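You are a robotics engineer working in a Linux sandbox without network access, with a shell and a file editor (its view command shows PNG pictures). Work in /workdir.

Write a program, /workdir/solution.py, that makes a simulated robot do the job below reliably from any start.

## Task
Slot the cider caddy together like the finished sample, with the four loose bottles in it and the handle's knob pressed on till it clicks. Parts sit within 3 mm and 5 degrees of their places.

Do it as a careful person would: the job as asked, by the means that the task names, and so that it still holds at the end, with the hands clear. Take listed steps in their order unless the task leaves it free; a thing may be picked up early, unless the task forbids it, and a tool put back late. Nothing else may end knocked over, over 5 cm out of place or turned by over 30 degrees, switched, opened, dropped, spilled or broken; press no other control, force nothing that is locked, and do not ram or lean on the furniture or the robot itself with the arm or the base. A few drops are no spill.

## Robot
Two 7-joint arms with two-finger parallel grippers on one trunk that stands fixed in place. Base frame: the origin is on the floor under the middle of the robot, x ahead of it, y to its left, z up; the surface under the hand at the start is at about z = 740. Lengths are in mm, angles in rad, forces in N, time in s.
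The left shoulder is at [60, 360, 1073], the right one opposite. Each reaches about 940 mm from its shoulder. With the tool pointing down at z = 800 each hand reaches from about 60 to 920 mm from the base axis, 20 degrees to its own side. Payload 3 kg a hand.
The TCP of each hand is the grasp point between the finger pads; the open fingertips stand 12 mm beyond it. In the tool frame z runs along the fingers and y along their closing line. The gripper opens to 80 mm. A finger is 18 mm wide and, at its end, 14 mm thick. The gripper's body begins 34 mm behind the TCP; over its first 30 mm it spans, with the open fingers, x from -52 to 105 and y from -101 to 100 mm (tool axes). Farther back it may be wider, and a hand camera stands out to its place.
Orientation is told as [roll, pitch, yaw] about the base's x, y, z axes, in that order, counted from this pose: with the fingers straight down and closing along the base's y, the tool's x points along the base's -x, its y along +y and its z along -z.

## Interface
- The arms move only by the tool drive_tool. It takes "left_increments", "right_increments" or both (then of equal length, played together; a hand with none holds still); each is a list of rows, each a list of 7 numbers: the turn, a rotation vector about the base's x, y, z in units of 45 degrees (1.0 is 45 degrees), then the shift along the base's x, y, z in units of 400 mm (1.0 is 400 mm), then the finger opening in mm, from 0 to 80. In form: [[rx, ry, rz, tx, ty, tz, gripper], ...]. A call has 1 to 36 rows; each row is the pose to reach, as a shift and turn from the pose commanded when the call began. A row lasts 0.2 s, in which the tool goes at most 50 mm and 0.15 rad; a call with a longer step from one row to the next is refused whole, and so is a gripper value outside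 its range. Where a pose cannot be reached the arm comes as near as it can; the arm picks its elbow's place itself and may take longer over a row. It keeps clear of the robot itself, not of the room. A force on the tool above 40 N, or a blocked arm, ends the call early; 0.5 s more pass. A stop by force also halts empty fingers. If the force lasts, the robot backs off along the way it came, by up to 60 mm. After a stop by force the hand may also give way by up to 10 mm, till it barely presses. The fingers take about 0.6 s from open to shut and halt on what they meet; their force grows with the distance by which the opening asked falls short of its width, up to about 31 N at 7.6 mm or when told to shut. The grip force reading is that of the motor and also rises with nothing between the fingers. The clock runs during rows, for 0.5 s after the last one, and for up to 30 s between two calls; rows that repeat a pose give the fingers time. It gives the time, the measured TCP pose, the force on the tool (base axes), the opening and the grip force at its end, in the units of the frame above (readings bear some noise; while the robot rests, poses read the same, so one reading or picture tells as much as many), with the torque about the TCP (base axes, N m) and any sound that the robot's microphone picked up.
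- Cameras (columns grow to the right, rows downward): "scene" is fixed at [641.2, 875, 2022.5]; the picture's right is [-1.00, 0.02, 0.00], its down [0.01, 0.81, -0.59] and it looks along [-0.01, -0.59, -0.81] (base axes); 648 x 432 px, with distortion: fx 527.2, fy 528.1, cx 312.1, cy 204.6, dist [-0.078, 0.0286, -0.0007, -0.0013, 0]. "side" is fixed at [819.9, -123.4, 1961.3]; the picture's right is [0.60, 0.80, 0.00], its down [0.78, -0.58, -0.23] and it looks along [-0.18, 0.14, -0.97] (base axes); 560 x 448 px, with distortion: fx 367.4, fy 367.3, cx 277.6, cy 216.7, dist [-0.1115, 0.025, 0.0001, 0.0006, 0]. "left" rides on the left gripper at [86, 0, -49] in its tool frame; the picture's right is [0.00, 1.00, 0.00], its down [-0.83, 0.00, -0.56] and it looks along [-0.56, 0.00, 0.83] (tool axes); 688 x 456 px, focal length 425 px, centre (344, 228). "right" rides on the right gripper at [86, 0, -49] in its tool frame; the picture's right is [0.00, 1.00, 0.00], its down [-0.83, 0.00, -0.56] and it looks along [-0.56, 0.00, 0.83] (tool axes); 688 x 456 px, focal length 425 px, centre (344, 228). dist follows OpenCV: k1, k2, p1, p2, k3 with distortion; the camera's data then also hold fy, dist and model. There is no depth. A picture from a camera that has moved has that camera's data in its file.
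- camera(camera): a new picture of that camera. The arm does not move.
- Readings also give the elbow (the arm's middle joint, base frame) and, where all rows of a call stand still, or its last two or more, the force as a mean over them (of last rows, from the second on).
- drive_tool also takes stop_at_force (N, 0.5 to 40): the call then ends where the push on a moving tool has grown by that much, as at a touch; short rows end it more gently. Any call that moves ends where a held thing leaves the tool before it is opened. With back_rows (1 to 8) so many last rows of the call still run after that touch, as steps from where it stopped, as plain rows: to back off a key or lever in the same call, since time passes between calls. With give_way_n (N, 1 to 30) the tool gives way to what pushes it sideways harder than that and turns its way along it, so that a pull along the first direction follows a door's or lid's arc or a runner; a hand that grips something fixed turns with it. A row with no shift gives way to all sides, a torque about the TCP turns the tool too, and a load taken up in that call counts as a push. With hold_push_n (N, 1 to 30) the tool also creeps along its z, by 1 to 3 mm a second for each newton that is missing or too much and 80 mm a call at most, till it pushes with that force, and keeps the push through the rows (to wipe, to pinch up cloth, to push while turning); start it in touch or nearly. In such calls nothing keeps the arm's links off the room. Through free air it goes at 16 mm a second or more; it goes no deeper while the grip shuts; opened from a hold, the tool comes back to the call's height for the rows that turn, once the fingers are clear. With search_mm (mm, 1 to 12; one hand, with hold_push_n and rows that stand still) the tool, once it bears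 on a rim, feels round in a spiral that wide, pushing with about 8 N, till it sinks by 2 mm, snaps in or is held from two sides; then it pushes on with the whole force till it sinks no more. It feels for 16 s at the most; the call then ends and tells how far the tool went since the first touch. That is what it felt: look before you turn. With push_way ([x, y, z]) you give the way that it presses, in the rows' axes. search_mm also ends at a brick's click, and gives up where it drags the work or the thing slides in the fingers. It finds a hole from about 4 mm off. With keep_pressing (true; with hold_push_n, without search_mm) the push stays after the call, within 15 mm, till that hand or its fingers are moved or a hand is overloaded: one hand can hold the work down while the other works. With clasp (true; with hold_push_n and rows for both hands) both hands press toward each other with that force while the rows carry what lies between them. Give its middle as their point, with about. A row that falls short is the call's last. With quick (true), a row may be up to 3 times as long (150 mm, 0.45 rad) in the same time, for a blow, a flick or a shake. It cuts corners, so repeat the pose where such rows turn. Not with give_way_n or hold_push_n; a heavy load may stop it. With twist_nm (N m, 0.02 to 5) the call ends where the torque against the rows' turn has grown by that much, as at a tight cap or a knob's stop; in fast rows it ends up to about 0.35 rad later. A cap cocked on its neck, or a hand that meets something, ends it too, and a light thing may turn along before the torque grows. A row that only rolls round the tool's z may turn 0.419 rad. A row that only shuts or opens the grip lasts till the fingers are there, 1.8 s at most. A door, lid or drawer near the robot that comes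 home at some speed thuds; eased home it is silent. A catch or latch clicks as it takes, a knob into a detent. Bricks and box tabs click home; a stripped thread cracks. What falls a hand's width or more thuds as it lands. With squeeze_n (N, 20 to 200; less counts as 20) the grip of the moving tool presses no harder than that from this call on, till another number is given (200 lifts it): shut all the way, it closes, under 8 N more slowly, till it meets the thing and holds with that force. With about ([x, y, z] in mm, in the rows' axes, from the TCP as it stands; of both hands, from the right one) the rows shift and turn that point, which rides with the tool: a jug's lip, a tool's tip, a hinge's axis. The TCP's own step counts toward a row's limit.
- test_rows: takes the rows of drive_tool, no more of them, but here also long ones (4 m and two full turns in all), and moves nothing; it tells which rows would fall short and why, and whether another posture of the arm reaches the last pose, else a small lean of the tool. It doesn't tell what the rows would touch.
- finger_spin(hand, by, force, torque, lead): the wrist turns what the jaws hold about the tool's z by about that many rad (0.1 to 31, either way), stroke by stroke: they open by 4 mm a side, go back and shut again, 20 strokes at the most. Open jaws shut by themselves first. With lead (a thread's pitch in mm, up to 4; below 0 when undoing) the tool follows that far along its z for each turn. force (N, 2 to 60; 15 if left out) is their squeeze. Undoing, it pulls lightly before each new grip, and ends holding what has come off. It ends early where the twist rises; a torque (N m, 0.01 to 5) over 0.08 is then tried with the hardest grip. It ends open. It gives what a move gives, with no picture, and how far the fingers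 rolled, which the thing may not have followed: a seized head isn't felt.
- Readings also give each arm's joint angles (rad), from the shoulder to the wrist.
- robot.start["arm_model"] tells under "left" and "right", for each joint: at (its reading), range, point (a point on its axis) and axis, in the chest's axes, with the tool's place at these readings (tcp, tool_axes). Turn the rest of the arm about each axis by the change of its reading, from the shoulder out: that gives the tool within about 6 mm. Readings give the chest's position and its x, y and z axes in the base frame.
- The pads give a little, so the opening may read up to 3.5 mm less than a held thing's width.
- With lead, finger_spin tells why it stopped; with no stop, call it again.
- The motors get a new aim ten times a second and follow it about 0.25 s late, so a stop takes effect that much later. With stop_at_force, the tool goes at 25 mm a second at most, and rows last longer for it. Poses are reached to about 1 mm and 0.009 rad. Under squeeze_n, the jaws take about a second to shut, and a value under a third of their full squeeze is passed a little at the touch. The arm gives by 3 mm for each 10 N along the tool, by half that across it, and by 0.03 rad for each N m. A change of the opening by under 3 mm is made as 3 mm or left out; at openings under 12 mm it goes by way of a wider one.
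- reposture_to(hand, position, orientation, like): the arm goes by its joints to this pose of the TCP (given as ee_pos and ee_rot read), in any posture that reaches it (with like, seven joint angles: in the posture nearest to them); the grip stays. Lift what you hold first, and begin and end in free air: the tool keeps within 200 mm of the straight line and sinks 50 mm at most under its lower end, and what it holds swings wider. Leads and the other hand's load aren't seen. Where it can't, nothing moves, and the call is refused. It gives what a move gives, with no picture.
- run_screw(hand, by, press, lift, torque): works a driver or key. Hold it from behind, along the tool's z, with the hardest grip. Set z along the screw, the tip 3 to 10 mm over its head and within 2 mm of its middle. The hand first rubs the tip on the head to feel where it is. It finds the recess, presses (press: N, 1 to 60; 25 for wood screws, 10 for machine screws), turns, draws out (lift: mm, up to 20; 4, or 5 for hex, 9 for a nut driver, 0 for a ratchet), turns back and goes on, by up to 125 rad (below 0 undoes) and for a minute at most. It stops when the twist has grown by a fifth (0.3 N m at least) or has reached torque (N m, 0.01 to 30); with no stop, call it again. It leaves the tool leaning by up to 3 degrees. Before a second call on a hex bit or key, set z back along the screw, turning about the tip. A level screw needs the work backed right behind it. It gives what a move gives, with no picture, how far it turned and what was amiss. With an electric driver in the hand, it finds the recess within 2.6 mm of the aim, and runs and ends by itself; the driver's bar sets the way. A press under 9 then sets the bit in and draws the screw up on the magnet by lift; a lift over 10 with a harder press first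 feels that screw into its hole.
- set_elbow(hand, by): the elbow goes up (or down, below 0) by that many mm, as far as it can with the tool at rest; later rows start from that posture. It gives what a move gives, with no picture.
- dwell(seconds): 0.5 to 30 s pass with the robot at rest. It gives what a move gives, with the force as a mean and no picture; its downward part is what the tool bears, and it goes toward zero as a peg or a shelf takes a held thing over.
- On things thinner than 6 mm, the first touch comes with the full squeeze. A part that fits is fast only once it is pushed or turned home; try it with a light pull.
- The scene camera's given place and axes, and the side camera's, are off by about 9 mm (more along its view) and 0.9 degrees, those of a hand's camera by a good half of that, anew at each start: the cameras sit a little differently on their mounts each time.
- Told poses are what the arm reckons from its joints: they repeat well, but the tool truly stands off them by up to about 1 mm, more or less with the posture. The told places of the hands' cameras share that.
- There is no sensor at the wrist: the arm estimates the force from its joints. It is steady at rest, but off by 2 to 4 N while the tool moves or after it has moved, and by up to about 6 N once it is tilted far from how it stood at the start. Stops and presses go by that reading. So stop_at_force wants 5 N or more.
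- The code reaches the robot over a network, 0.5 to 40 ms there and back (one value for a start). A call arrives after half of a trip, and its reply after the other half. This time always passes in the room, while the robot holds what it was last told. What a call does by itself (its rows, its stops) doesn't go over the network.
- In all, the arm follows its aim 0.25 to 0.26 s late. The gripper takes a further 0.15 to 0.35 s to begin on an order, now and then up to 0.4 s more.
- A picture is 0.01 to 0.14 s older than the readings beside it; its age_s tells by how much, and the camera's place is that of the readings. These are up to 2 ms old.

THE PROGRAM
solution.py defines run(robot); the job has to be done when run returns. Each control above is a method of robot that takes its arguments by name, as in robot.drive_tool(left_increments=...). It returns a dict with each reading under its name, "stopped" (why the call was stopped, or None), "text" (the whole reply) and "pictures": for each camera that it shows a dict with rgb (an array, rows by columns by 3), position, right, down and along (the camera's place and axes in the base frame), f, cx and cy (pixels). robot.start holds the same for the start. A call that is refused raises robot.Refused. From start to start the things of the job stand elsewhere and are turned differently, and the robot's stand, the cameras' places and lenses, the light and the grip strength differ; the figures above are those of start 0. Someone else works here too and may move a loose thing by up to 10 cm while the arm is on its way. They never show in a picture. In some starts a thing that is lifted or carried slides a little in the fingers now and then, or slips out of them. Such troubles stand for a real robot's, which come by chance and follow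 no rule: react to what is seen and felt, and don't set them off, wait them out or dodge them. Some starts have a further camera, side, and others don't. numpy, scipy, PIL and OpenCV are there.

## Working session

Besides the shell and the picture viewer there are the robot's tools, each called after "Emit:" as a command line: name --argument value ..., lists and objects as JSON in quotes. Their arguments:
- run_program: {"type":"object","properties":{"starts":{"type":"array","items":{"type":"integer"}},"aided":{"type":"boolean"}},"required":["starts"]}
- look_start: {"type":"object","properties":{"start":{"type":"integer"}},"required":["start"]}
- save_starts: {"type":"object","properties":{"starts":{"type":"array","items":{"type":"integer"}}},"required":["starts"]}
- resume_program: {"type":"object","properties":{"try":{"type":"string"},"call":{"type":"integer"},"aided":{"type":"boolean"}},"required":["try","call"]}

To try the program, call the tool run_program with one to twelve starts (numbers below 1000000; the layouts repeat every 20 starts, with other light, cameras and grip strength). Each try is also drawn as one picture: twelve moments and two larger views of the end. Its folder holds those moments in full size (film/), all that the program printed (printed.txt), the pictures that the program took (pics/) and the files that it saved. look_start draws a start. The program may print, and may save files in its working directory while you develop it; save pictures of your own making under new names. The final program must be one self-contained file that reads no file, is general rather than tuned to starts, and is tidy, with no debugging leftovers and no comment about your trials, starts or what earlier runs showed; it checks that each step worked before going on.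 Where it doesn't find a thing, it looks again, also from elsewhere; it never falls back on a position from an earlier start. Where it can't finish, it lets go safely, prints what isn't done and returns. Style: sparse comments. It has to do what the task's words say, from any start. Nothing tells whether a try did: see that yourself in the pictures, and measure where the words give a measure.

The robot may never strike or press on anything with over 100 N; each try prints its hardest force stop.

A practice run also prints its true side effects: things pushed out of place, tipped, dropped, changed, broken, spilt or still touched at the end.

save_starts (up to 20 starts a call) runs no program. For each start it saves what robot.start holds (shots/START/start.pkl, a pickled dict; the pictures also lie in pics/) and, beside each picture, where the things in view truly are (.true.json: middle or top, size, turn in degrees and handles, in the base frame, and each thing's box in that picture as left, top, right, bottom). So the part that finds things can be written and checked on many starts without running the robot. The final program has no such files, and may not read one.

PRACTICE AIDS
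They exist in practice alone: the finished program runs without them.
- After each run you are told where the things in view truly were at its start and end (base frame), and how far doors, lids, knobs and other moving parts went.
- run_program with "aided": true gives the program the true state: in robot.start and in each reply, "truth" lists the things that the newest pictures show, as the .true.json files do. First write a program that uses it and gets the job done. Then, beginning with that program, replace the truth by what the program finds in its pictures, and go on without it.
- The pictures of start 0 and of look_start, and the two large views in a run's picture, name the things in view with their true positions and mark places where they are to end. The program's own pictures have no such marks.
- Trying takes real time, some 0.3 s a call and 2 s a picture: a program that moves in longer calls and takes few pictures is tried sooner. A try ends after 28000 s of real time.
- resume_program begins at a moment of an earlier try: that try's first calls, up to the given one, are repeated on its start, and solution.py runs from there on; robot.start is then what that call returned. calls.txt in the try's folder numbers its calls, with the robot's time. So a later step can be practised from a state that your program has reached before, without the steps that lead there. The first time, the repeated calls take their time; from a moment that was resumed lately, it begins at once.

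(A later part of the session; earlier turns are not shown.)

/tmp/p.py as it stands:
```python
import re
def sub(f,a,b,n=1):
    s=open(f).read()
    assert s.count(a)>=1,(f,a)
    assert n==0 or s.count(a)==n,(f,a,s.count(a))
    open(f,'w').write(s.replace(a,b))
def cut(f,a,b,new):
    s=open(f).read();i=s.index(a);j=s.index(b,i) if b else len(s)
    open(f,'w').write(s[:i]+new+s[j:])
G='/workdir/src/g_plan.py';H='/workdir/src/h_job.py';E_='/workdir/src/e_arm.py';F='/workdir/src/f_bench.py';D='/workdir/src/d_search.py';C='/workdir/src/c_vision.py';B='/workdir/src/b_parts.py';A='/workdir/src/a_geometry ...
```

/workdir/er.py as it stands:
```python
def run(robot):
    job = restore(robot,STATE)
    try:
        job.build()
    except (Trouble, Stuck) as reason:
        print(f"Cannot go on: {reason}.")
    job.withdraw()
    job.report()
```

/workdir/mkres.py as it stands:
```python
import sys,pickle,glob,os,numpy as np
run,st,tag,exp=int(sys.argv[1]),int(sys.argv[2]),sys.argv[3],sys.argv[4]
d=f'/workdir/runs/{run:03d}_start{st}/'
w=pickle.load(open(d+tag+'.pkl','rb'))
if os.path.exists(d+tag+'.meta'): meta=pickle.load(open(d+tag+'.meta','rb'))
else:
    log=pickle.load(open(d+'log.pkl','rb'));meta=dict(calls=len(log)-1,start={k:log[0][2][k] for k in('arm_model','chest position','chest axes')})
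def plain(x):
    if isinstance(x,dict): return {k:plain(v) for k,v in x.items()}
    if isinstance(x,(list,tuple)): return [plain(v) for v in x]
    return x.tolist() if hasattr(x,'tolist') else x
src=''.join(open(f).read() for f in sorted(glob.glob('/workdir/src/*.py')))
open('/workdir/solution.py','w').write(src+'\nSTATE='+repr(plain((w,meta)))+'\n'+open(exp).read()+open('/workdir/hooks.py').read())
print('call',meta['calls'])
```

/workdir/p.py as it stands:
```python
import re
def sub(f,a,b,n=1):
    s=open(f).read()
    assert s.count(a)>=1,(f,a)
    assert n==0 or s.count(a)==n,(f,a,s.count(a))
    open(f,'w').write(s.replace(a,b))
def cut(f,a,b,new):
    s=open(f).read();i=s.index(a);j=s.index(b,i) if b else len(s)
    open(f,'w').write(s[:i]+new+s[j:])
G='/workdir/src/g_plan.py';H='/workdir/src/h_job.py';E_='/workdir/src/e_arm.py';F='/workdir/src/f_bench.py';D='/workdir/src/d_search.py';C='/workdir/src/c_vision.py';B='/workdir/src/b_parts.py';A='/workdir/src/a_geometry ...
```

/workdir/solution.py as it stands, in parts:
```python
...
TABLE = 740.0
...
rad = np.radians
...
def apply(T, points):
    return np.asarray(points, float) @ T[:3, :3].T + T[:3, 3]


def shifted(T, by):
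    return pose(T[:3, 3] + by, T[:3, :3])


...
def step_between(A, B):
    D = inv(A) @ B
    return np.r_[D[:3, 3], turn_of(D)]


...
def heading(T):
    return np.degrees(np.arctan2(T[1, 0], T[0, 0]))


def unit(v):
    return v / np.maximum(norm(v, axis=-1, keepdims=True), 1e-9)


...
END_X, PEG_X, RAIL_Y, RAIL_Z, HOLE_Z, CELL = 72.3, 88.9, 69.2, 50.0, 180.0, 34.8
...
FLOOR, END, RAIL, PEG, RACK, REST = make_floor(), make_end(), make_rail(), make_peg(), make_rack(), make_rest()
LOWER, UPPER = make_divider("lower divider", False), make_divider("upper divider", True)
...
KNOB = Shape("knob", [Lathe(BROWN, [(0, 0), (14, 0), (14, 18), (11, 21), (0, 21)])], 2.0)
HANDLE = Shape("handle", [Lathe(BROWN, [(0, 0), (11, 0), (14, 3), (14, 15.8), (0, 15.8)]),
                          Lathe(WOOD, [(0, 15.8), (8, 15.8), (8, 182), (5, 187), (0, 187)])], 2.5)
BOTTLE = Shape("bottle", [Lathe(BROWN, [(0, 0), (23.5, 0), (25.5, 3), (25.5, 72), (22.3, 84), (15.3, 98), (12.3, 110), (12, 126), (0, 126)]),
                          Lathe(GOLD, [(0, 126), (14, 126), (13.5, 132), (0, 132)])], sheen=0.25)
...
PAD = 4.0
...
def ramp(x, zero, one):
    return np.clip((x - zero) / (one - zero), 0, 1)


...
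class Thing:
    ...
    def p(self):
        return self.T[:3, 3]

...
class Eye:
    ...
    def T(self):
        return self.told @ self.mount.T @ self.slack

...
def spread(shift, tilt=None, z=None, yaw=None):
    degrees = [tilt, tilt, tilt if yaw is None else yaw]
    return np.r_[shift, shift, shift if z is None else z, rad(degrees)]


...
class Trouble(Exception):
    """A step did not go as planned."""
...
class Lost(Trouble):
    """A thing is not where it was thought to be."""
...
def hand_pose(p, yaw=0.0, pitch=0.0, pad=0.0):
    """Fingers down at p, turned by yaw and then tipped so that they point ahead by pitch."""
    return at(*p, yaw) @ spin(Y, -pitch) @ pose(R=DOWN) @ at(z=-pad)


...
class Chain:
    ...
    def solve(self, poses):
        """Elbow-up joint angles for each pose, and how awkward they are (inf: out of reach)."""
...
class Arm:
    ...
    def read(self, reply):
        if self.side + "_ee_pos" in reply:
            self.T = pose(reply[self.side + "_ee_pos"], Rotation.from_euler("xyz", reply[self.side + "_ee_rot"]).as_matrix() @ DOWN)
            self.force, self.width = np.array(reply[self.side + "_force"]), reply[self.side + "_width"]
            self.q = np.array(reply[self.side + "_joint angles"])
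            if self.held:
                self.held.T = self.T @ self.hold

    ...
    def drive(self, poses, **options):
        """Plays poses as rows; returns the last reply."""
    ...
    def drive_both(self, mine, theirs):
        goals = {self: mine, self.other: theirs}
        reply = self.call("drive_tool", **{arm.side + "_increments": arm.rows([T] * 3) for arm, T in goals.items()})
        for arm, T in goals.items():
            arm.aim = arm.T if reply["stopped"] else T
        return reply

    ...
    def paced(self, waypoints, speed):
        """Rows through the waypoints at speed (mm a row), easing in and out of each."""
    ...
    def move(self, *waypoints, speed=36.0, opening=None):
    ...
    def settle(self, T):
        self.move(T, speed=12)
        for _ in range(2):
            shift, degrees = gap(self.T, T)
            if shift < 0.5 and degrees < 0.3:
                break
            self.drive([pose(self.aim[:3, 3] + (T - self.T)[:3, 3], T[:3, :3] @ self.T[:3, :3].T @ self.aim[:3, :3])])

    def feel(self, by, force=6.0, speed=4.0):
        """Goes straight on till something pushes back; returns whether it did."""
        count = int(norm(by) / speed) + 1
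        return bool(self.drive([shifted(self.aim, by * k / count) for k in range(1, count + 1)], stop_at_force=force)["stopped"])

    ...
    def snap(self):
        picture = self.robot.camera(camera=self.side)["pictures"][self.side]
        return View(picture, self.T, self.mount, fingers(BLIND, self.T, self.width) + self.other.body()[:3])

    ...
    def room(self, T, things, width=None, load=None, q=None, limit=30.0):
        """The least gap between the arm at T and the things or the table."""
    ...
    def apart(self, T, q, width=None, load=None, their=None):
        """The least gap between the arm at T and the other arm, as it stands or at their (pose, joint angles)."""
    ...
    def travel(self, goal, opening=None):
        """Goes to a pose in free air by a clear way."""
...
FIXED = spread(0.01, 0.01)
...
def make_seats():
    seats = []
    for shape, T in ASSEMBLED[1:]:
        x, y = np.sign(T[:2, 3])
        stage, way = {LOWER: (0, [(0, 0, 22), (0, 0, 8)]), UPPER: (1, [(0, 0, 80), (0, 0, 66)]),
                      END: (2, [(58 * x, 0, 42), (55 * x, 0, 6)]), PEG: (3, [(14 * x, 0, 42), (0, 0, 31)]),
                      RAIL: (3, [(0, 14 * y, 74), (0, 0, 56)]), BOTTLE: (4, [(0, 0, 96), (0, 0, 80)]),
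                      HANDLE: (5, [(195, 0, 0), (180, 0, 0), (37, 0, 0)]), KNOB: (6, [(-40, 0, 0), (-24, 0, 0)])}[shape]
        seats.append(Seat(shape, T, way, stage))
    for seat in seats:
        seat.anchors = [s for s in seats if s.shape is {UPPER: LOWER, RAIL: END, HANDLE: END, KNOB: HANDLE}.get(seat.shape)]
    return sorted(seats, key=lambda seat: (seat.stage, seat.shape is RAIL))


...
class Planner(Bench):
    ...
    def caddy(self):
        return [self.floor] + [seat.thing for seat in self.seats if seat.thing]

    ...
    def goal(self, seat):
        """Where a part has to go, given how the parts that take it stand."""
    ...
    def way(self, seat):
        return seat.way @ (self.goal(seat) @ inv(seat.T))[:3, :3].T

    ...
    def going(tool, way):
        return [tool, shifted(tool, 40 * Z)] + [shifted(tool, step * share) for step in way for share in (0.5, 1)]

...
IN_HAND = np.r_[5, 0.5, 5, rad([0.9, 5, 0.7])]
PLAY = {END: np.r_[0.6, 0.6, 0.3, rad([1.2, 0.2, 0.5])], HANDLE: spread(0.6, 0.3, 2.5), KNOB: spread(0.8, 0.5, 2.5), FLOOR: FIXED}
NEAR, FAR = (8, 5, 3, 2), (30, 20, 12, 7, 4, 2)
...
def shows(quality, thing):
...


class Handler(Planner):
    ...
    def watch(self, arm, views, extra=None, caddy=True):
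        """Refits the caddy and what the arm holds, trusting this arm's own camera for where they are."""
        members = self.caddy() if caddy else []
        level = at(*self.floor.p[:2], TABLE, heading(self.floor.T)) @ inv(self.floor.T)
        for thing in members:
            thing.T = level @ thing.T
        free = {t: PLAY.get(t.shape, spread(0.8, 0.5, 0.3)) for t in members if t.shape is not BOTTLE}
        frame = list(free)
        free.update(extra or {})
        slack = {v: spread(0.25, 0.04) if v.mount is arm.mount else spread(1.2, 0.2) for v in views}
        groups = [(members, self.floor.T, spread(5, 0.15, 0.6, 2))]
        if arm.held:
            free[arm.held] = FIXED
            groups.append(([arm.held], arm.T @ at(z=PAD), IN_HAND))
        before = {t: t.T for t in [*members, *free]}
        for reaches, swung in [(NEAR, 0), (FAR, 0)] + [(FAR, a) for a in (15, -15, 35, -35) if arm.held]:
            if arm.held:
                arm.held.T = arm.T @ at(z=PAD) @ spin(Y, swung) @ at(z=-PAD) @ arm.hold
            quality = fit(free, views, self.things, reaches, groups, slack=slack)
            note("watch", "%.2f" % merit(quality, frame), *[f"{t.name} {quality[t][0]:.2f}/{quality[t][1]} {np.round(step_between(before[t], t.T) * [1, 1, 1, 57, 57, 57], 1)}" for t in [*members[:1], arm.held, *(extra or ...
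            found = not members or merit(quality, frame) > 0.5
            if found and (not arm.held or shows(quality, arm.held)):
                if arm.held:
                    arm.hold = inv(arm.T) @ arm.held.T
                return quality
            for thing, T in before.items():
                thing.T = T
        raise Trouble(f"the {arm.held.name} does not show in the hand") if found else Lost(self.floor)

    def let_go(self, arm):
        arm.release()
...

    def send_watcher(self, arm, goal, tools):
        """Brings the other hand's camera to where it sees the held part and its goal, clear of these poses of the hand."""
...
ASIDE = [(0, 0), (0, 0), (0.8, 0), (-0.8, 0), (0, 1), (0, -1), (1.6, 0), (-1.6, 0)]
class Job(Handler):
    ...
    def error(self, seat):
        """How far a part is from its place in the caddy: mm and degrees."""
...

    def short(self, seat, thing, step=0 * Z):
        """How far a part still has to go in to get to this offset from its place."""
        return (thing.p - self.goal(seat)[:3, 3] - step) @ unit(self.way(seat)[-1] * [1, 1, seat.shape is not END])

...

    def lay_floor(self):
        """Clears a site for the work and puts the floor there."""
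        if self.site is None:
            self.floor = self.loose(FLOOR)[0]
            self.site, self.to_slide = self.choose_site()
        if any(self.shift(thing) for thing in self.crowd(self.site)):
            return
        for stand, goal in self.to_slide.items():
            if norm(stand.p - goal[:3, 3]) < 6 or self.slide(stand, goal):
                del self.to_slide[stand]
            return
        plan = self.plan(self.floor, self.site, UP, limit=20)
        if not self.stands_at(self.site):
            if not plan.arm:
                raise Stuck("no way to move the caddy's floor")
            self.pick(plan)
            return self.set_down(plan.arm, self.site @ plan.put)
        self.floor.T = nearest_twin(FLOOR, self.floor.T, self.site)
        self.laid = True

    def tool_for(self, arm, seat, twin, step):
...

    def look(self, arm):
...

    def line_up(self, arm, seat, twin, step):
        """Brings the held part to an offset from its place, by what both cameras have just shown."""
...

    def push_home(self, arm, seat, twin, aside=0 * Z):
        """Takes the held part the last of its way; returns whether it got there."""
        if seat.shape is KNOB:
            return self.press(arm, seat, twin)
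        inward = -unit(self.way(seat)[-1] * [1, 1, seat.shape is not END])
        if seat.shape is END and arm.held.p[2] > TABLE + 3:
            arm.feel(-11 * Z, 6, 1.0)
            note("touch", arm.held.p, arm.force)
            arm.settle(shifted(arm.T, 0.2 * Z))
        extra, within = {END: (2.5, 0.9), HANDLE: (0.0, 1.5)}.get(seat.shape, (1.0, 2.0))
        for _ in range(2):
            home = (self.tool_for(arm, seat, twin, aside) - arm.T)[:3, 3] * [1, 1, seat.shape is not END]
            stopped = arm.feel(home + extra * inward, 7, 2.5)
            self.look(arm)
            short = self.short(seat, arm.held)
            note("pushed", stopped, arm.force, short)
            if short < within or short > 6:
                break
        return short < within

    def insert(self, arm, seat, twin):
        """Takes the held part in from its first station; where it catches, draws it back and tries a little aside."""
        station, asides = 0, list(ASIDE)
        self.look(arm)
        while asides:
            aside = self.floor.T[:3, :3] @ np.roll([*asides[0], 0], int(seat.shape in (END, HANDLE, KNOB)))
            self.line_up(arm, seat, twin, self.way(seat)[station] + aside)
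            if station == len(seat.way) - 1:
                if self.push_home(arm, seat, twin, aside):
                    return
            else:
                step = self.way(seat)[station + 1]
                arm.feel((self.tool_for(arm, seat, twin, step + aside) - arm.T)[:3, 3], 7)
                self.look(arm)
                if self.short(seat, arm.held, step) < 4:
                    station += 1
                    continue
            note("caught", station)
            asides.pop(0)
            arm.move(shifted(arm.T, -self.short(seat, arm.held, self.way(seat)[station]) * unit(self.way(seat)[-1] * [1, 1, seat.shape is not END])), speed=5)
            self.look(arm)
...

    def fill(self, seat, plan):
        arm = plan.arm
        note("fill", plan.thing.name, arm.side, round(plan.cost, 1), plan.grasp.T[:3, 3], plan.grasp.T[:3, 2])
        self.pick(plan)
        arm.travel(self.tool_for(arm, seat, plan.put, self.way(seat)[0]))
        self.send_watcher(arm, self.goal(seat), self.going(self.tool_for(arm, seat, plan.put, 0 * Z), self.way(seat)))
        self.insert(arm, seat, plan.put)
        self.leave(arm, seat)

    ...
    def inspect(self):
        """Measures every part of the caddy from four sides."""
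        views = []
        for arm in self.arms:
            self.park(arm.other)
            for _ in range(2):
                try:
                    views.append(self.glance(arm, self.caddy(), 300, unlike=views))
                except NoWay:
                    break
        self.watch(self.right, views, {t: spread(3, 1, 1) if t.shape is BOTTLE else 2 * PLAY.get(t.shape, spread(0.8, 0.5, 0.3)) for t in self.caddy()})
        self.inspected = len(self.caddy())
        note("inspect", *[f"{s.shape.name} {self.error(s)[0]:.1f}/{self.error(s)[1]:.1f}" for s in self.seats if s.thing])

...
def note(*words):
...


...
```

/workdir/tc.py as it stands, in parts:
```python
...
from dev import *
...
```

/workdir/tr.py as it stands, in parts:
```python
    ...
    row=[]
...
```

```bash
cd /workdir && cat > q.py <<'EOF'
from p import *
sub(G,"HANDLE: (5, [(195, 0, 0), (180, 0, 0), (37, 0, 0)])","HANDLE: (5, [(195, 0, 0), (180, 0, 0)])")
sub(H,"PLAY = {END: np.r_[0.6, 0.6, 0.3, rad([1.2, 0.2, 0.5])], HANDLE: spread(0.6, 0.3, 2.5), KNOB: spread(0.8, 0.5, 2.5), FLOOR: FIXED}",
"""PLAY = {FLOOR: FIXED, END: np.r_[0.6, 0.6, 0.3, rad([1.2, 0.2, 0.5])], HANDLE: spread(0.6, 0.3, 2.5), KNOB: spread(0.8, 0.5, 2.5),
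        BOTTLE: spread(1, 0.08, 0.15), **dict.fromkeys((RAIL, LOWER, UPPER, PEG), spread(0.8, 0.5, 0.3))}""")
sub(H,"PLAY.get(t.shape, spread(0.8, 0.5, 0.3)) for t in members","PLAY[t.shape] for t in members")
sub(H,"{t: spread(3, 1, 1) if t.shape is BOTTLE else 2 * PLAY.get(t.shape, spread(0.8, 0.5, 0.3)) for t in self.caddy()}","{t: 2 * PLAY[t.shape] for t in self.caddy()}")
cut(H,"    def short(self","    def lay_floor",'''    def inward(self, seat):
        return -unit(self.way(seat)[-1] * [1, 1, seat.shape is not END])

    def short(self, seat, thing, step=0 * Z):
        """How far a part still has to go in to get to this offset from its place."""
        return (self.goal(seat)[:3, 3] + step - thing.p) @ self.inward(seat)

    def sits(self, seat):
        shift, degrees = self.error(seat)
        return shift < 2.7 and degrees < 4

''')
cut(H,"    def push_home","    def fill(",'''    def push_home(self, arm, seat, twin, aside=0 * Z):
        """Takes the held part the last of its way; returns whether it got there."""
        if seat.shape is KNOB:
            return self.press(arm, seat, twin)
        if seat.shape is HANDLE:
            self.back_up(arm, (-END_X - 6, 0, HOLE_Z + 2), 26, self.tool_for(arm, seat, twin, 0 * Z))
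        if seat.shape is END and arm.held.p[2] > TABLE + 3:
            arm.feel(-11 * Z, 6, 1.0)
            arm.settle(shifted(arm.T, 0.2 * Z))
        extra, force = {END: (2.5, 7), HANDLE: (0.5, 14)}.get(seat.shape, (1.0, 7))
        for _ in range(2):
            home = (self.tool_for(arm, seat, twin, aside) - arm.T)[:3, 3] * [1, 1, seat.shape is not END]
            stopped = arm.feel(home + extra * self.inward(seat), force, 2.5)
            self.look(arm)
            short = self.short(seat, arm.held)
            note("pushed", stopped, arm.force, arm.other.force, short)
            if not 2.2 < short < 6:
                break
        if seat.shape is HANDLE:
            self.stand_off(arm, seat, twin)
        return short < 2.2

    def draw_back(self, arm, seat, step):
        """Draws the held part straight back to an offset from its place."""
        arm.feel(self.short(seat, arm.held, step) * self.inward(seat), 10)
        self.look(arm)
        if self.short(seat, arm.held, step) < -6:
            thing = arm.held
            self.let_go(arm)
            raise Lost(thing, "is stuck on its way in")

    def insert(self, arm, seat, twin):
        """Takes the held part in from its first station; where it catches, draws it back and tries a little aside."""
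        station, asides = 0, list(ASIDE)
        self.look(arm)
        while asides:
            aside = self.floor.T[:3, :3] @ np.roll([*asides[0], 0], int(seat.shape in (END, HANDLE, KNOB)))
            self.line_up(arm, seat, twin, self.way(seat)[station] + aside)
            if station == len(seat.way) - 1:
                if self.push_home(arm, seat, twin, aside):
                    return
            else:
                step = self.way(seat)[station + 1]
                arm.feel((self.tool_for(arm, seat, twin, step + aside) - arm.T)[:3, 3], 7)
                self.look(arm)
                if self.short(seat, arm.held, step) < 4:
                    station += 1
                    continue
            note("caught", station)
            asides.pop(0)
            self.draw_back(arm, seat, self.way(seat)[station])
        arm.move(self.tool_for(arm, seat, twin, self.way(seat)[0]), speed=6)
        raise Trouble(f"the {seat.shape.name} does not go in")

    def back_up(self, arm, point, opening, last):
        """Sets the other hand's fingers behind a point of the caddy (in the floor's frame) that arm will push till it is at last."""
        other, out = arm.other, self.floor.T[:3, 0] * np.sign(point[0])

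        def stand(off, yaw):
            return hand_pose(apply(self.floor.T, point) + (9.3 + off) * out, heading(self.floor.T) + yaw, 0, PAD)

        tools, their = [stand(0, yaw) for yaw in (0, 180)], (last, arm.chain.solve([last])[0][0])
        q, awkward = other.chain.solve(tools)
        yaw = 180 * np.argmin(awkward + [8 * ramp(other.apart(T, joints, opening, their=their), 40, 0) for T, joints in zip(tools, q)])
        off = next(off for off in range(12, 240, 4) if other.room(stand(off, yaw), self.caddy(), opening) > 10)
        other.travel(shifted(stand(off, yaw), 45 * Z), opening)
        other.move(stand(off, yaw), speed=10)
        self.look(arm)
        other.settle(stand(off, yaw))
        other.feel(-off * out, 10, 2)
        note("backed up", yaw, off, step_between(stand(0, yaw), other.T))

    def stand_off(self, arm, seat, twin):
        """Takes the backing hand away, to where it can watch again."""
        arm.other.move(shifted(arm.other.T, 14 * self.inward(seat)), speed=4)
        arm.other.move(shifted(arm.other.T, 45 * Z), speed=12)
        self.send_watcher(arm, self.goal(seat), self.going(self.tool_for(arm, seat, twin, 0 * Z), self.way(seat)))

    def press(self, arm, seat, twin):
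        """Presses the knob on with the other hand behind the handle; returns whether it clicked."""
        other, inward = arm.other, self.inward(seat)
        self.back_up(arm, seat.anchors[0].T[:3, 3], 0, self.tool_for(arm, seat, twin, 0 * Z))
        self.look(arm)
        stand, idle = other.T[:3, 3], (other.force - arm.force) @ inward / 2
        clicked = "click" in arm.drive(arm.paced([self.tool_for(arm, seat, twin, -6 * inward)], 2), stop_at_force=8)["text"]
        for _ in range(45):
            push, yielded = (other.force - arm.force) @ inward / 2 - idle, (other.T[:3, 3] - stand) @ inward
            note("press", round(push, 1), round(yielded, 1), round(self.short(seat, arm.held), 1), arm.force, other.force, arm.width)
            if clicked or push > 31 or self.short(seat, arm.held) < -9:
                break
            reply = arm.drive_both(shifted(arm.aim, (1.0 if yielded < 1.5 else 0.4) * inward), shifted(other.aim, -np.clip(0.3 + 0.5 * yielded, 0, 1) * inward))
            clicked = "click" in reply["text"]
            if clicked: note(reply["text"][-200:])
        arm.drive_both(arm.T, shifted(other.T, 0.5 * inward))
        self.stand_off(arm, seat, twin)
        self.clicked = clicked
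        if clicked:
            self.look(arm)
            note("centre", ((self.floor.T @ seat.T)[:3, 3] - arm.held.p) @ inward)
            arm.settle(shifted(arm.T, inward * (((self.floor.T @ seat.T)[:3, 3] - arm.held.p) @ inward)))
        return clicked

    def leave(self, arm, seat):
        """Lets go of a part in its place and measures how it sits."""
        thing = arm.held
        self.let_go(arm)
        seat.thing, thing.T = thing, self.goal(seat)
        quality = self.watch(arm, [arm.snap(), arm.other.snap()], {thing: 2 * PLAY[thing.shape]})
        if not shows(quality, thing):
            seat.thing = None
            raise Lost(thing)
        note("placed", thing.name, self.error(seat), step_between(self.floor.T @ seat.T, thing.T) * [1, 1, 1, 57, 57, 57])

''')
EOF
python3 q.py && python3 mkres.py 15 1 s24 er.py && python3 -c "import ast;ast.parse(open('solution.py').read())"; grep -n "" runs/015_start1/calls.txt | sed -n '815,820p' | cut -c1-150
```

```text
call 817
815:815 1225.8 s drive_tool
816:816 1225.8 s camera
817:817 1225.8 s camera
818:818 1226.7 s test_rows
819:819 1231.6 s drive_tool
820:820 1231.8 s test_rows
```

Emit:
resume_program --try "015_start1" --call 817 --aided true

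```text
start 1: the program ran to its end; ended at 1771 s after 341 calls; force stops 0; side effects: none; picture: runs/017_start1/film.png
truly, at the start (base frame, mm): caddy floor middle [689.0, 175.0, 754.0], turned -91.0 degrees; caddy divider middle [722.0, 349.0, 778.0], turned -27.0 degrees; caddy divider middle [656.0, -102.0, 778.0], turned 14.0 degrees; caddy end middle [772.0, 447.0, 849.0], turned -27.0 degrees; locking peg middle [652.0, -305.0, 766.0], turned 25.0 degrees; caddy rail middle [747.0, 398.0, 773.0], turned -27.0 degrees; caddy end middle [682.0, -208.0, 849.0], turned 14.0 degrees; locking peg middle [646.0, 23.0, 766.0], turned -97.0 degrees; caddy rail middle [669.0, -155.0, 773.0], turned 14.0 degrees; pear cider bottle middle [809.0, 587.0, 806.0], turned 87.0 degrees; pear cider bottle middle [716.0, 594.0, 806.0], turned 49.0 degrees; pear cider bottle middle [732.0, -361.0, 806.0], turned -143.0 degrees; pear cider bottle middle [812.0, -73.0, 806.0], turned -110.0 degrees; caddy handle middle [482.0, 370.0, 764.0], turned 20.0 degrees; handle knob middle [451.0, 88.0, 751.0], turned -176.0 degrees; grooved holder middle [669.0, -155.0, 754.0], turned -76.0 degrees
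truly, at the end (base frame, mm): caddy floor middle [591.0, 106.0, 754.0], turned -100.0 degrees; caddy divider middle [591.0, 105.0, 798.0], turned -100.0 degrees; caddy divider middle [591.0, 105.0, 798.0], turned -8.0 degrees; caddy end middle [604.0, 175.0, 841.0], turned -10.0 degrees; locking peg middle [576.0, 18.0, 770.0], turned -11.0 degrees; caddy rail middle [659.0, 93.0, 815.0], turned -100.0 degrees; caddy end middle [579.0, 35.0, 841.0], turned -10.0 degrees; locking peg middle [608.0, 193.0, 770.0], turned -10.0 degrees; caddy rail middle [523.0, 117.0, 815.0], turned 80.0 degrees; pear cider bottle middle [618.0, 65.0, 834.0], turned -86.0 degrees; pear cider bottle middle [563.0, 141.0, 834.0], turned -85.0 degrees; pear cider bottle middle [551.0, 78.0, 834.0], turned -76.0 degrees; pear cider bottle middle [631.0, 134.0, 834.0], turned -22.0 degrees; caddy handle middle [592.0, 107.0, 919.0], turned -10.0 degrees; handle knob middle [567.0, -29.0, 751.0], turned 62.0 degrees; handle rest middle [483.0, 370.0, 752.0], turned -71.0 degrees
Setback: the handle does not show in the hand
Setback: the handle does not show in the hand
Setback: the handle does not show in the hand
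Setback: the handle does not show in the hand
Setback: no clear way for the right arm
Setback: no clear way for the left arm
Setback: no clear way for the left arm
Setback: no clear way for the left arm
Setback: no clear way for the left arm
Setback: no clear way for the left arm
Setback: no clear way for the left arm
Setback: no clear way for the left arm
Setback: no clear way for the left arm
Cannot go on: too many setbacks.
Not done: a bottle sits 4.4 mm and 0.1 degrees off its place.
Not done: a knob is not in the caddy.
Not done: the knob has not clicked home.
```

```bash
cd /workdir; cut -c1-200 runs/017_start1/notes.txt | head -100
```

```text
--- step 1 call 817 pic 0 cpu 2
watch 0.83 floor 0.59/290 [-0.4  1.9 -0.1  0.  -0.  -0.1] floor 0.59/290 [-0.4  1.9 -0.1  0.  -0.  -0.1] lower divider 0.33/93 [ 0.3  2.2 -0.3 -0.1  0.4 -0.1] upper divider 0.59/116 [ 1.1 -0.6 -0.2 -0
inspect lower divider 0.7/0.4 upper divider 0.8/2.3 end 0.6/0.3 end 0.3/0.2 peg 0.9/0.7 peg 0.7/0.8 rail 0.5/0.6 rail 1.0/1.0 bottle 4.3/1.3 bottle 1.5/1.2 bottle 1.4/1.4 bottle 0.3/0.8
correct bottle [4.31 1.34] 0.6860339797678573
spot bottle [ 0.49 99.  ] [ 1.79 -0.59  0.14 -0.01 -0.    0.02]
spot bottle [ 0.68 87.  ] [ 1.18  0.7   0.14  0.   -0.   -0.01]
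grip bottle 25.6 [-0.31  0.08  0.69 -0.01  0.    0.  ]
watch 0.86 floor 0.86/50 [-1.6 -1.6 -0.4  0.   0.   0.1] bottle 0.80/95 [-3.9  1.4  1.2  0.6  1.4 -0. ]
watch 0.86 floor 0.84/51 [ 0.4 -0.1 -0.3  0.   0.   0. ] bottle 0.81/94 [-0.  -0.3 -0.1 -0.1  0.1 -0. ]
pushed False [-0.5 -1.5  7.8] [ 0.5  1.  -0.7] 1.464662147586694
watch 0.86 floor 0.83/52 [ 0.4  0.2 -0.1  0.   0.   0. ] bottle 0.49/172 [-2.3  0.7 -0.2  0.1  0.   0. ]
placed bottle [2.72 0.03] [-2.67  0.45 -0.1   0.03 -0.01 -0.  ]
--- step 2 call 858 pic 12 cpu 10
watch 0.88 floor 0.81/331 [ 0.3  2.5 -1.6  0.1 -0.1 -0.1] floor 0.81/331 [ 0.3  2.5 -1.6  0.1 -0.1 -0.1] lower divider 0.74/68 [ 0.   2.  -1.6  0.3 -0.  -0.3] upper divider 0.79/84 [ 2.8 -0.  -1.5 -0.
inspect lower divider 1.0/0.4 upper divider 1.0/2.3 end 0.4/0.1 end 0.1/0.2 peg 0.9/0.4 peg 0.7/0.9 rail 0.6/0.3 rail 0.4/0.2 bottle 5.5/0.1 bottle 1.9/1.2 bottle 1.4/1.4 bottle 0.8/0.8
correct bottle [5.47 0.07] 0.6652242497513194
spot bottle [ 0.55 93.  ] [ 1.22  0.4  -0.03 -0.01  0.    0.01]
spot bottle [ 0.6 83. ] [ 1.65  0.17  0.15 -0.   -0.01  0.  ]
grip bottle 25.6 [-0.23 -0.08  0.24 -0.    0.    0.  ]
watch 0.88 floor 0.86/49 [-0.6 -2.8 -0.2 -0.  -0.   0.1] bottle 0.85/94 [-7.1  1.4  2.   0.6  2.6 -0. ]
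watch 0.88 floor 0.90/49 [ 0.1  0.1 -0.2  0.  -0.   0. ] bottle 0.88/92 [-0.3 -0.2 -0.  -0.1  0.2 -0. ]
pushed False [ 0.7 -1.5  0.9] [-0.2  2.1 -1.1] 1.1602504218073868
watch 0.86 floor 0.84/49 [ 0.4 -0.2 -0.   0.   0.  -0.1] bottle 0.50/166 [-1.5 -0.5 -0.2  0.1 -0.  -0.1]
placed bottle [1.9  0.03] [-1.84 -0.3  -0.15  0.03 -0.02 -0.  ]
--- step 3 call 896 pic 24 cpu 18
watch 0.88 floor 0.82/331 [-0.1  2.9 -1.6  0.1 -0.1 -0.1] floor 0.82/331 [-0.1  2.9 -1.6  0.1 -0.1 -0.1] lower divider 0.79/67 [-0.3  2.6 -1.6  0.2 -0.1 -0. ] upper divider 0.73/92 [ 2.6  0.1 -1.7 -0.
inspect lower divider 1.1/0.4 upper divider 1.6/2.3 end 0.5/0.2 end 0.1/0.1 peg 0.9/0.4 peg 0.6/0.9 rail 0.6/0.1 rail 0.5/0.1 bottle 4.4/0.1 bottle 2.0/1.2 bottle 1.5/1.4 bottle 0.8/0.8
fill handle left 6.1 [-4.   0.   3.2] [ 1.  0. -0.]
spot handle [  0.78 152.  ] [-0.35 -0.26  0.29  0.   -0.    0.  ]
spot handle [ 0.74 98.  ] [-0.18 -0.23 -0.02 -0.   -0.    0.  ]
grip handle 26.6 [-0.33  0.29 -0.06 -0.   -0.   -0.  ]
watch 0.85 floor 0.56/117 [-0.2 -2.2  0.1 -0.   0.   0.1] handle 0.98/190 [-0.6  0.5 -0.6  0.4  0.2  0. ]
watch 0.83 floor 0.53/118 [ 0.1 -0.2 -0.  -0.  -0.  -0.1] handle 0.98/191 [-0.   0.1 -0.   0.1 -0.1  0. ]
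watch 0.86 floor 0.58/131 [-0.3  0.   0.2 -0.  -0.   0. ] handle 0.93/173 [ 0.1  0.   0.1 -0.3  0.4  0. ]
watch 0.91 floor 0.92/106 [ 0.3  0.6  0.1  0.  -0.  -0.2] handle 1.00/11 [-0.1  0.   0.1 -0.   0.5 -0. ]
watch 0.91 floor 0.92/106 [ 0.3  0.6  0.1  0.  -0.  -0.2] handle 1.00/11 [-0.1  0.   0.1 -0.   0.5 -0. ]
watch 0.90 floor 0.93/102 [ 0.3  0.6  0.1  0.  -0.  -0.2] handle 0.54/13 [-0.5  0.2  1.5  0.  14.4 -0.1]
watch 0.89 floor 0.92/108 [ 0.3  0.5  0.1  0.  -0.  -0.2] handle 0.82/11 [-0.6 -0.  -1.5 -0.  -6.3  0. ]
watch 0.90 floor 0.93/99 [ 0.3  0.5  0.1  0.  -0.  -0.2] handle 0.45/11 [-2.5  0.   2.5  0.  34.7 -0.1]
watch 0.90 floor 0.92/106 [ 0.3  0.5  0.1  0.  -0.  -0.2] handle 0.64/14 [  5.3  -0.1  -0.6  -0.1 -31.9   0.1]
  raise the handle does not show in the hand ['fill', 'insert', 'push_home', 'back_up', 'look', 'watch']
TROUBLE the handle does not show in the hand
watch 0.00 handle 1.00/149 [ 0.1 -0.   0.4 -0.  -0.2 -0. ]
spot handle [  0.96 277.  ] [-1.01  1.97  0.65  0.    0.   -0.  ]
--- step 4 call 958 pic 42 cpu 31
fill handle left 5.3 [-4.   0.   3.2] [ 1.  0. -0.]
spot handle [  1. 152.] [ 0.17  0.15 -0.38  0.   -0.01  0.  ]
spot handle [ 0.98 94.  ] [-0.18 -0.22  0.04 -0.   -0.    0.  ]
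grip handle 26.6 [-0.17  0.69 -0.2   0.01 -0.   -0.  ]
watch 0.84 floor 0.53/120 [-0.1 -0.2 -0.  -0.  -0.   0.1] handle 0.97/192 [-0.3  0.4 -0.5  0.2  0.5  0. ]
watch 0.86 floor 0.58/136 [ 0.2  0.3  0.1 -0.  -0.  -0.1] handle 0.95/172 [ 0.1  0.1 -0.  -0.2  0.3  0. ]
watch 0.88 floor 0.92/108 [ 0.   0.3  0.1  0.  -0.  -0.2] handle 0.82/11 [-0.2  0.  -0.2 -0.  -0.1  0. ]
watch 0.87 floor 0.92/108 [-0.1  0.3  0.1  0.  -0.  -0.2] handle 0.82/11 [-0.2  0.  -0.2 -0.  -0.1  0. ]
watch 0.88 floor 0.92/102 [-0.2  0.2  0.1  0.  -0.  -0.2] handle 0.58/12 [-0.2  0.1  1.1 -0.  14.9  0. ]
watch 0.87 floor 0.91/109 [-0.1  0.3  0.1  0.  -0.  -0.2] handle 0.64/11 [-0.7  0.  -1.8 -0.1 -6.3 -0. ]
watch 0.88 floor 0.92/96 [-0.2  0.3  0.1  0.  -0.  -0.2] handle 0.25/12 [-1.3  0.2  2.   0.  31.8 -0. ]
watch 0.87 floor 0.92/108 [-0.1  0.3  0.1  0.  -0.  -0.2] handle 0.57/14 [  4.7   0.   -1.5  -0.  -31.9   0. ]
  raise the handle does not show in the hand ['fill', 'insert', 'push_home', 'back_up', 'look', 'watch']
TROUBLE the handle does not show in the hand
watch 0.00 handle 0.74/96 [ 0.1  0.   0.5 -0.1  0.1  0. ]
spot handle [  0.9 243. ] [-0.9  -3.02 -0.01 -0.    0.    0.  ]
--- step 5 call 1000 pic 54 cpu 42
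fill handle left 9.3 [-4.   0.   3.2] [ 1.  0. -0.]
spot handle [  0.99 152.  ] [ 0.1   0.08  0.29 -0.   -0.01  0.  ]
spot handle [ 0.99 98.  ] [-0.22  0.19 -0.11  0.   -0.   -0.  ]
grip handle 26.6 [ 0.19 -0.34  0.52 -0.01 -0.   -0.  ]
watch 0.84 floor 0.57/115 [ 0.3 -0.2  0.  -0.  -0.   0. ] handle 0.95/190 [-0.   0.4 -0.7  0.2  0.4  0. ]
watch 0.84 floor 0.58/131 [-0.4  0.1  0.1 -0.  -0.  -0.1] handle 0.95/171 [ 0.1  0.1  0.1 -0.2  0.4  0. ]
watch 0.88 floor 0.93/107 [-0.1  0.4  0.1  0.   0.  -0.2] handle 1.00/11 [-0.2  0.  -0.2 -0.1  0.1  0. ]
watch 0.88 floor 0.92/107 [-0.1  0.4  0.1  0.   0.  -0.2] handle 1.00/11 [-0.2  0.  -0.2 -0.1  0.1  0. ]
watch 0.88 floor 0.92/105 [-0.1  0.4  0.1  0.   0.  -0.2] handle 0.18/11 [-0.2  0.2  1.8 -0.  13.7  0. ]
watch 0.87 floor 0.91/109 [-0.1  0.4  0.1  0.   0.  -0.2] handle 0.64/11 [-0.7  0.  -1.7 -0.  -6.2 -0. ]
watch 0.89 floor 0.94/96 [-0.1  0.4  0.1  0.   0.  -0.2] handle 0.42/12 [-1.9  0.3  2.   0.  34.7  0. ]
watch 0.88 floor 0.91/108 [-0.1  0.3  0.1  0.   0.  -0.2] handle 0.64/14 [  5.2  -0.   -0.8  -0.1 -32.2  -0.1]
  raise the handle does not show in the hand ['fill', 'insert', 'push_home', 'back_up', 'look', 'watch']
TROUBLE the handle does not show in the hand
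  raise the right camera cannot get a view of the handle ['build', 'recover', 'free_hands', 'set_down', 'send_watcher', 'approach']
no watcher
watch 0.00 handle 1.00/11 [-0.2  0.  -0.1  0.  -0.9 -0. ]
watch 0.00 handle 1.00/11 [-0.2  0.  -0.1  0.  -0.9 -0. ]
watch 0.00 handle 1.00/11 [-3.3 -0.1 -0.4  0.  13.6  0. ]
watch 0.00 handle 1.00/11 [-0.4  0.  -0.7 -0.  -2.  -0. ]
watch 0.00 handle 1.00/11 [-6.5 -0.  -1.1  0.  35.2  0. ]
watch 0.00 handle 0.43/14 [  5.3  -0.1  -0.1   0.  -33.1  -0. ]
  raise the handle does not show in the hand ['run', 'build', 'recover', 'free_hands', 'set_down', 'watch']
TROUBLE the handle does not show in the hand
watch 0.00 handle 0.95/185 [ 0.1  0.   0.4  0.1 -0.2 -0. ]
spot handle [  0.94 284.  ] [-0.33  0.09  0.56  0.    0.   -0.  ]
--- step 6 call 1052 pic 68 cpu 53
fill handle left 6.5 [4.  0.  3.2] [-1.  0. -0.]
spot handle [ 1. 86.] [-0.1   0.9   0.63 -0.    0.    0.  ]
spot handle [ 0.97 86.  ] [ 0.44 -0.03  0.06  0.   -0.   -0.  ]
grip handle 26.6 [-0.12 -0.24 -0.89  0.   -0.    0.  ]
watch 0.85 floor 0.38/81 [-0.7  1.3 -0.2 -0.  -0.   0.1] handle 0.99/248 [-0.2  0.4 -0.   0.   0.1 -0. ]
watch 0.84 floor 0.38/80 [ 0.4 -0.  -0.2 -0.  -0.  -0. ] handle 0.95/229 [ 0.1  0.1  0.1  0.  -0.   0. ]
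watch 0.90 floor 0.95/55 [ 0.4 -0.5  0.1  0.   0.  -0.2] handle 0.99/69 [ 0.   0.   0.  -0.  -0.1 -0. ]
backed up 0 12 [-0.06  0.26  0.47 -0.    0.    0.  ]
watch 0.88 floor 0.85/55 [-0.7 -0.2 -0.1  0.   0.   0.1] handle 0.86/71 [ 0.8 -0.   2.2 -0.   0.6 -0. ]
pushed False [-0.3  0.8  0. ] [-0.6  1.7  0.2] 0.9866537417107841
watch 0.88 floor 0.91/22 [ 0.3  0.  -0.3  0.  -0.  -0.1] handle 0.91/195 [ 0.8 -0.4 -2.7  0.1 -0.1 -0. ]
```

View /workdir/runs/017_start1/film.png

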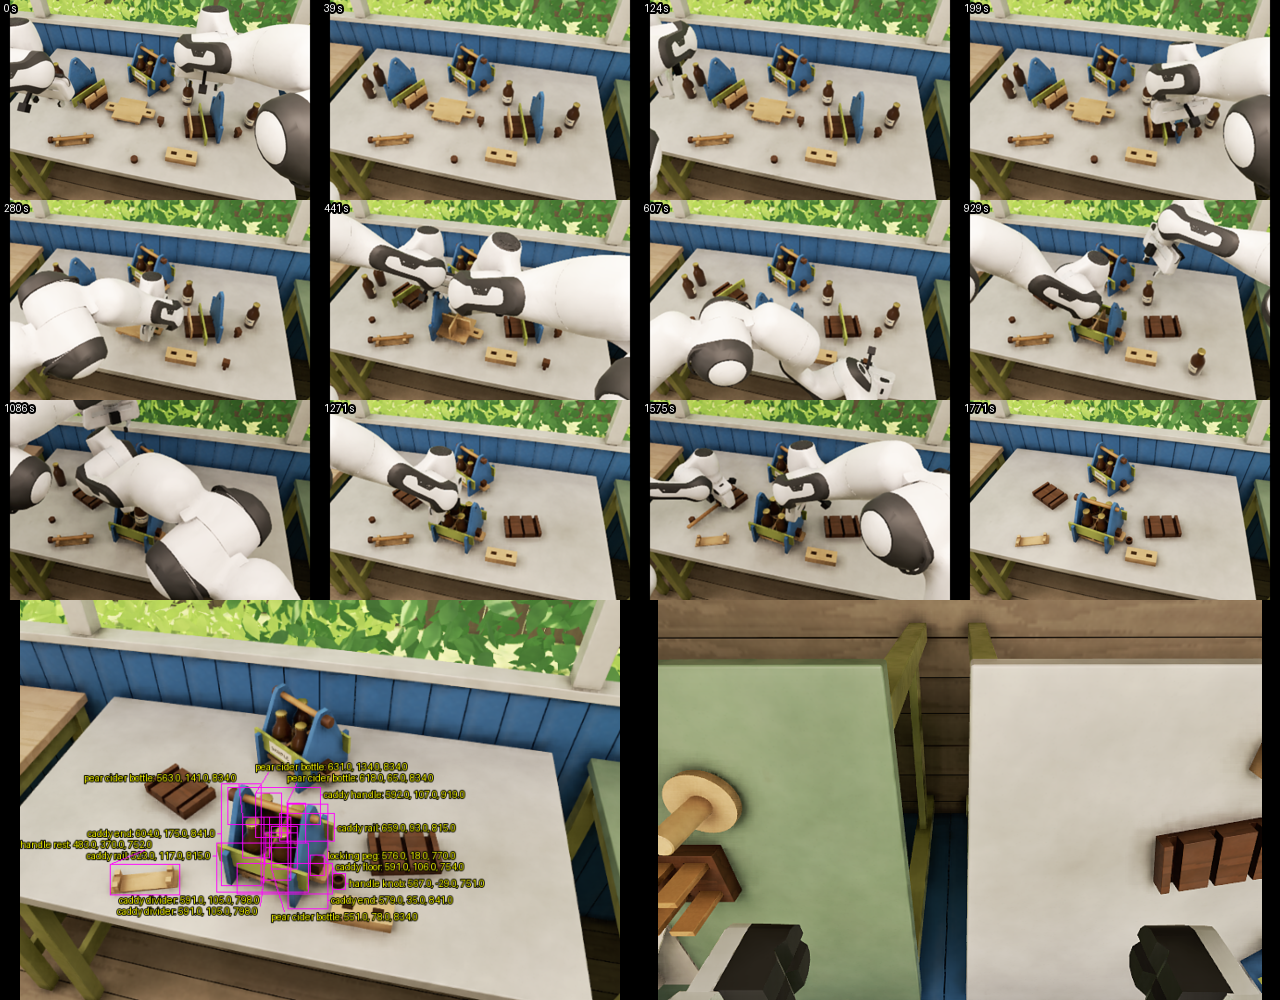

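```bash
cd /workdir && cut -c1-200 runs/017_start1/notes.txt | sed -n '100,175p'; python3 te.py 17 1
```

```text
watch 0.88 floor 0.91/22 [ 0.3  0.  -0.3  0.  -0.  -0.1] handle 0.91/195 [ 0.8 -0.4 -2.7  0.1 -0.1 -0. ]
placed handle [0.91 0.31] [0.75 0.47 0.19 0.3  0.08 0.01]
--- step 7 call 1097 pic 80 cpu 58
fill knob left 7.5 [-1.37  0.   18.76] [ 0.34  0.   -0.94]
spot knob [ 1. 54.] [ 1.19  0.4  -0.31 -0.   -0.    0.  ]
spot knob [ 1. 54.] [ 0.24  0.19  0.05 -0.   -0.   -0.  ]
grip knob 26.6 [-0.13 -0.39  0.62  0.   -0.    0.  ]
watch 0.86 floor 0.50/62 [ 0.1 -1.4  0.3 -0.  -0.1  0. ] knob 0.86/59 [-0.5  0.1  1.4 -0.3 -1.5 -0. ]
watch 0.87 floor 0.50/58 [ 0.3  0.2  0.3 -0.  -0.1  0. ] knob 0.91/58 [ 0.1  0.  -0.1 -0.2  0.  -0. ]
watch 0.85 floor 0.52/58 [ 0.1 -0.1  0.2 -0.  -0.1  0.1] knob 0.90/59 [-0.2  0.1 -0.1  0.   0.6  0. ]
  REPLY 311 ['right hand out of reach, approached as far as the arm can row 1']
  REPLY 312 ['right hand out of reach, approached as far as the arm can row 1']
  raise no clear way for the right arm ['fill', 'insert', 'push_home', 'press', 'back_up', 'travel']
TROUBLE no clear way for the right arm
  REPLY 313 ['left hand out of reach, approached as far as the arm can row 1']
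  REPLY 314 ['left hand out of reach, approached as far as the arm can row 1']
  raise no clear way for the left arm ['run', 'build', 'recover', 'free_hands', 'set_down', 'travel']
TROUBLE no clear way for the left arm
  REPLY 315 ['left hand out of reach, approached as far as the arm can row 1']
  REPLY 316 ['left hand out of reach, approached as far as the arm can row 1']
  raise no clear way for the left arm ['run', 'build', 'recover', 'free_hands', 'set_down', 'travel']
TROUBLE no clear way for the left arm
  REPLY 317 ['left hand out of reach, approached as far as the arm can row 1']
  REPLY 318 ['left hand out of reach, approached as far as the arm can row 1']
  raise no clear way for the left arm ['run', 'build', 'recover', 'free_hands', 'set_down', 'travel']
TROUBLE no clear way for the left arm
  REPLY 319 ['left hand out of reach, approached as far as the arm can row 1']
  REPLY 320 ['left hand out of reach, approached as far as the arm can row 1']
  raise no clear way for the left arm ['run', 'build', 'recover', 'free_hands', 'set_down', 'travel']
TROUBLE no clear way for the left arm
  REPLY 321 ['left hand out of reach, approached as far as the arm can row 1']
  REPLY 322 ['left hand out of reach, approached as far as the arm can row 1']
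  raise no clear way for the left arm ['run', 'build', 'recover', 'free_hands', 'set_down', 'travel']
TROUBLE no clear way for the left arm
  REPLY 323 ['left hand out of reach, approached as far as the arm can row 1']
  REPLY 324 ['left hand out of reach, approached as far as the arm can row 1']
  raise no clear way for the left arm ['run', 'build', 'recover', 'free_hands', 'set_down', 'travel']
TROUBLE no clear way for the left arm
  REPLY 325 ['left hand out of reach, approached as far as the arm can row 1']
  REPLY 326 ['left hand out of reach, approached as far as the arm can row 1']
  raise no clear way for the left arm ['run', 'build', 'recover', 'free_hands', 'set_down', 'travel']
TROUBLE no clear way for the left arm
  REPLY 327 ['left hand out of reach, approached as far as the arm can row 1']
  REPLY 328 ['left hand out of reach, approached as far as the arm can row 1']
  raise no clear way for the left arm ['run', 'build', 'recover', 'free_hands', 'set_down', 'travel']
TROUBLE no clear way for the left arm
  REPLY 329 ['left hand out of reach, approached as far as the arm can row 1']
  REPLY 330 ['left hand out of reach, approached as far as the arm can row 1']
  raise no clear way for the left arm ['run', 'run', 'withdraw', 'free_hands', 'set_down', 'travel']
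  REPLY 334 ['left hand out of reach, approached as far as the arm can row 1']
  REPLY 335 ['left hand out of reach, approached as far as the arm can row 1']
  raise no clear way for the left arm ['run', 'run', 'withdraw', 'park', 'park', 'travel']
  REPLY 339 ['left hand out of reach, approached as far as the arm can row 1']
342 end(-2.1 -0.8 -0.2) t1 end(0.3 -0.5 -0.2) t0 rail(-1.0 -0.3 0.0) t0 rail(-1.0 -0.0 0.0) t0 divi(-1.0 -0.2 0.0) t0 divi(-1.0 -0.2 0.0) t0 peg(-0.3 -1.6 1.0) t0 peg(-0.4 -0.5 1.0) t0 bott(-5.2 -1.1 0.0) t0 bott(-0.3 0.3 0.0) t0 bott(0.3 -0.3 0.0) t0 bott(-0.9 1.1 0.0) t0 hand(0.4 -0.8 -1.0) t0
```

```bash
cd /workdir && python3 tr.py 17 1 0 80 "bottle" "caddy floor" | cut -c1-260; python3 tc.py 17 1 18 42 | cut -c1-150
```

```text
0 pic 0 None floor 591 106 754 y-100.0 t0; bottle 618 65 834 y-86.0 t0; bottle 562 140 834 y-85.0 t0; bottle 551 78 834 y-76.0 t0; bottle 631 134 834 y-22.0 t0
34 pic 8 None bottle 563 143 835 y-85.0 t2
67 pic 18 None bottle 562 141 834 y-85.0 t0
69 pic 18 None bottle 561 141 834 y-85.0 t0
72 pic 20 None bottle 564 144 835 y-85.0 t2
76 pic 22 None bottle 563 141 834 y-85.0 t0
19 test_rows every row is in reach
20 drive r 20 t1260.8 [ 360.5 -530.1 1130.7] [ 0. -0. -1.] w 80.0 g 0.1 F [-0.2, 2.1, -0.2]  []
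21 test_rows every row is in reach
22 drive l 17 t1264.9 [560.9 141.2 967.5] [-0.    0.03 -1.  ] w 49.6 g 0.1 F [-0.2, -0.8, 1.1]  []
24 drive l 6 t1266.7 [561.7 140.4 933.2] [-0.01  0.02 -1.  ] w 49.6 g 0.1 F [0.6, -2.5, 1.5]  []
26 drive l 5 t1268.3 [562.1 140.1 917.3] [-0.02  0.02 -1.  ] w 49.6 g 0.1 F [0.0, -1.3, 0.6]  []
27 drive l 1 t1269.0 [562.3 139.2 917.4] [-0.02  0.02 -1.  ] w 49.6 g 0.0 F [-0.4, -0.9, 1.8]  []
28 drive l 7 t1270.9 [562.8 139.9 892.6] [-0.02  0.02 -1.  ] w 49.6 g 0.1 F [0.8, -1.8, 1.9]  []
29 drive l 2 t1272.7 [562.1 139.6 892.4] [-0.01  0.02 -1.  ] w 25.6 g 34.2 F [1.0, -1.4, 1.4]  []
30 test_rows every row is in reach
31 drive r 20 t1278.4 [ 663.5  -31.3 1103.8] [-0.09  0.15 -0.99] w 80.0 g 0.1 F [-0.3, 0.5, -1.1]  []
34 drive l 4 t1280.7 [563.3 145.2 893.5] [-0.01 -0.02 -1.  ] w 25.6 g 34.0 F [1.2, -1.4, 2.4]  []
35 drive l 2 t1281.6 [563.7 144.8 893.4] [-0.02 -0.02 -1.  ] w 25.6 g 34.1 F [-0.5, -1.5, 7.8]  []
38 drive l 2 t1284.3 [563.7 144.7 893.4] [-0.01 -0.02 -1.  ] w 39.4 g 0.1 F [0.9, -1.3, 1.8]  []
39 drive l 9 t1286.7 [563.6 145.2 933.2] [-0.01 -0.02 -1.  ] w 39.4 g 0.1 F [0.6, -1.8, -1.0]  []
42 test_rows every row is in reach
```

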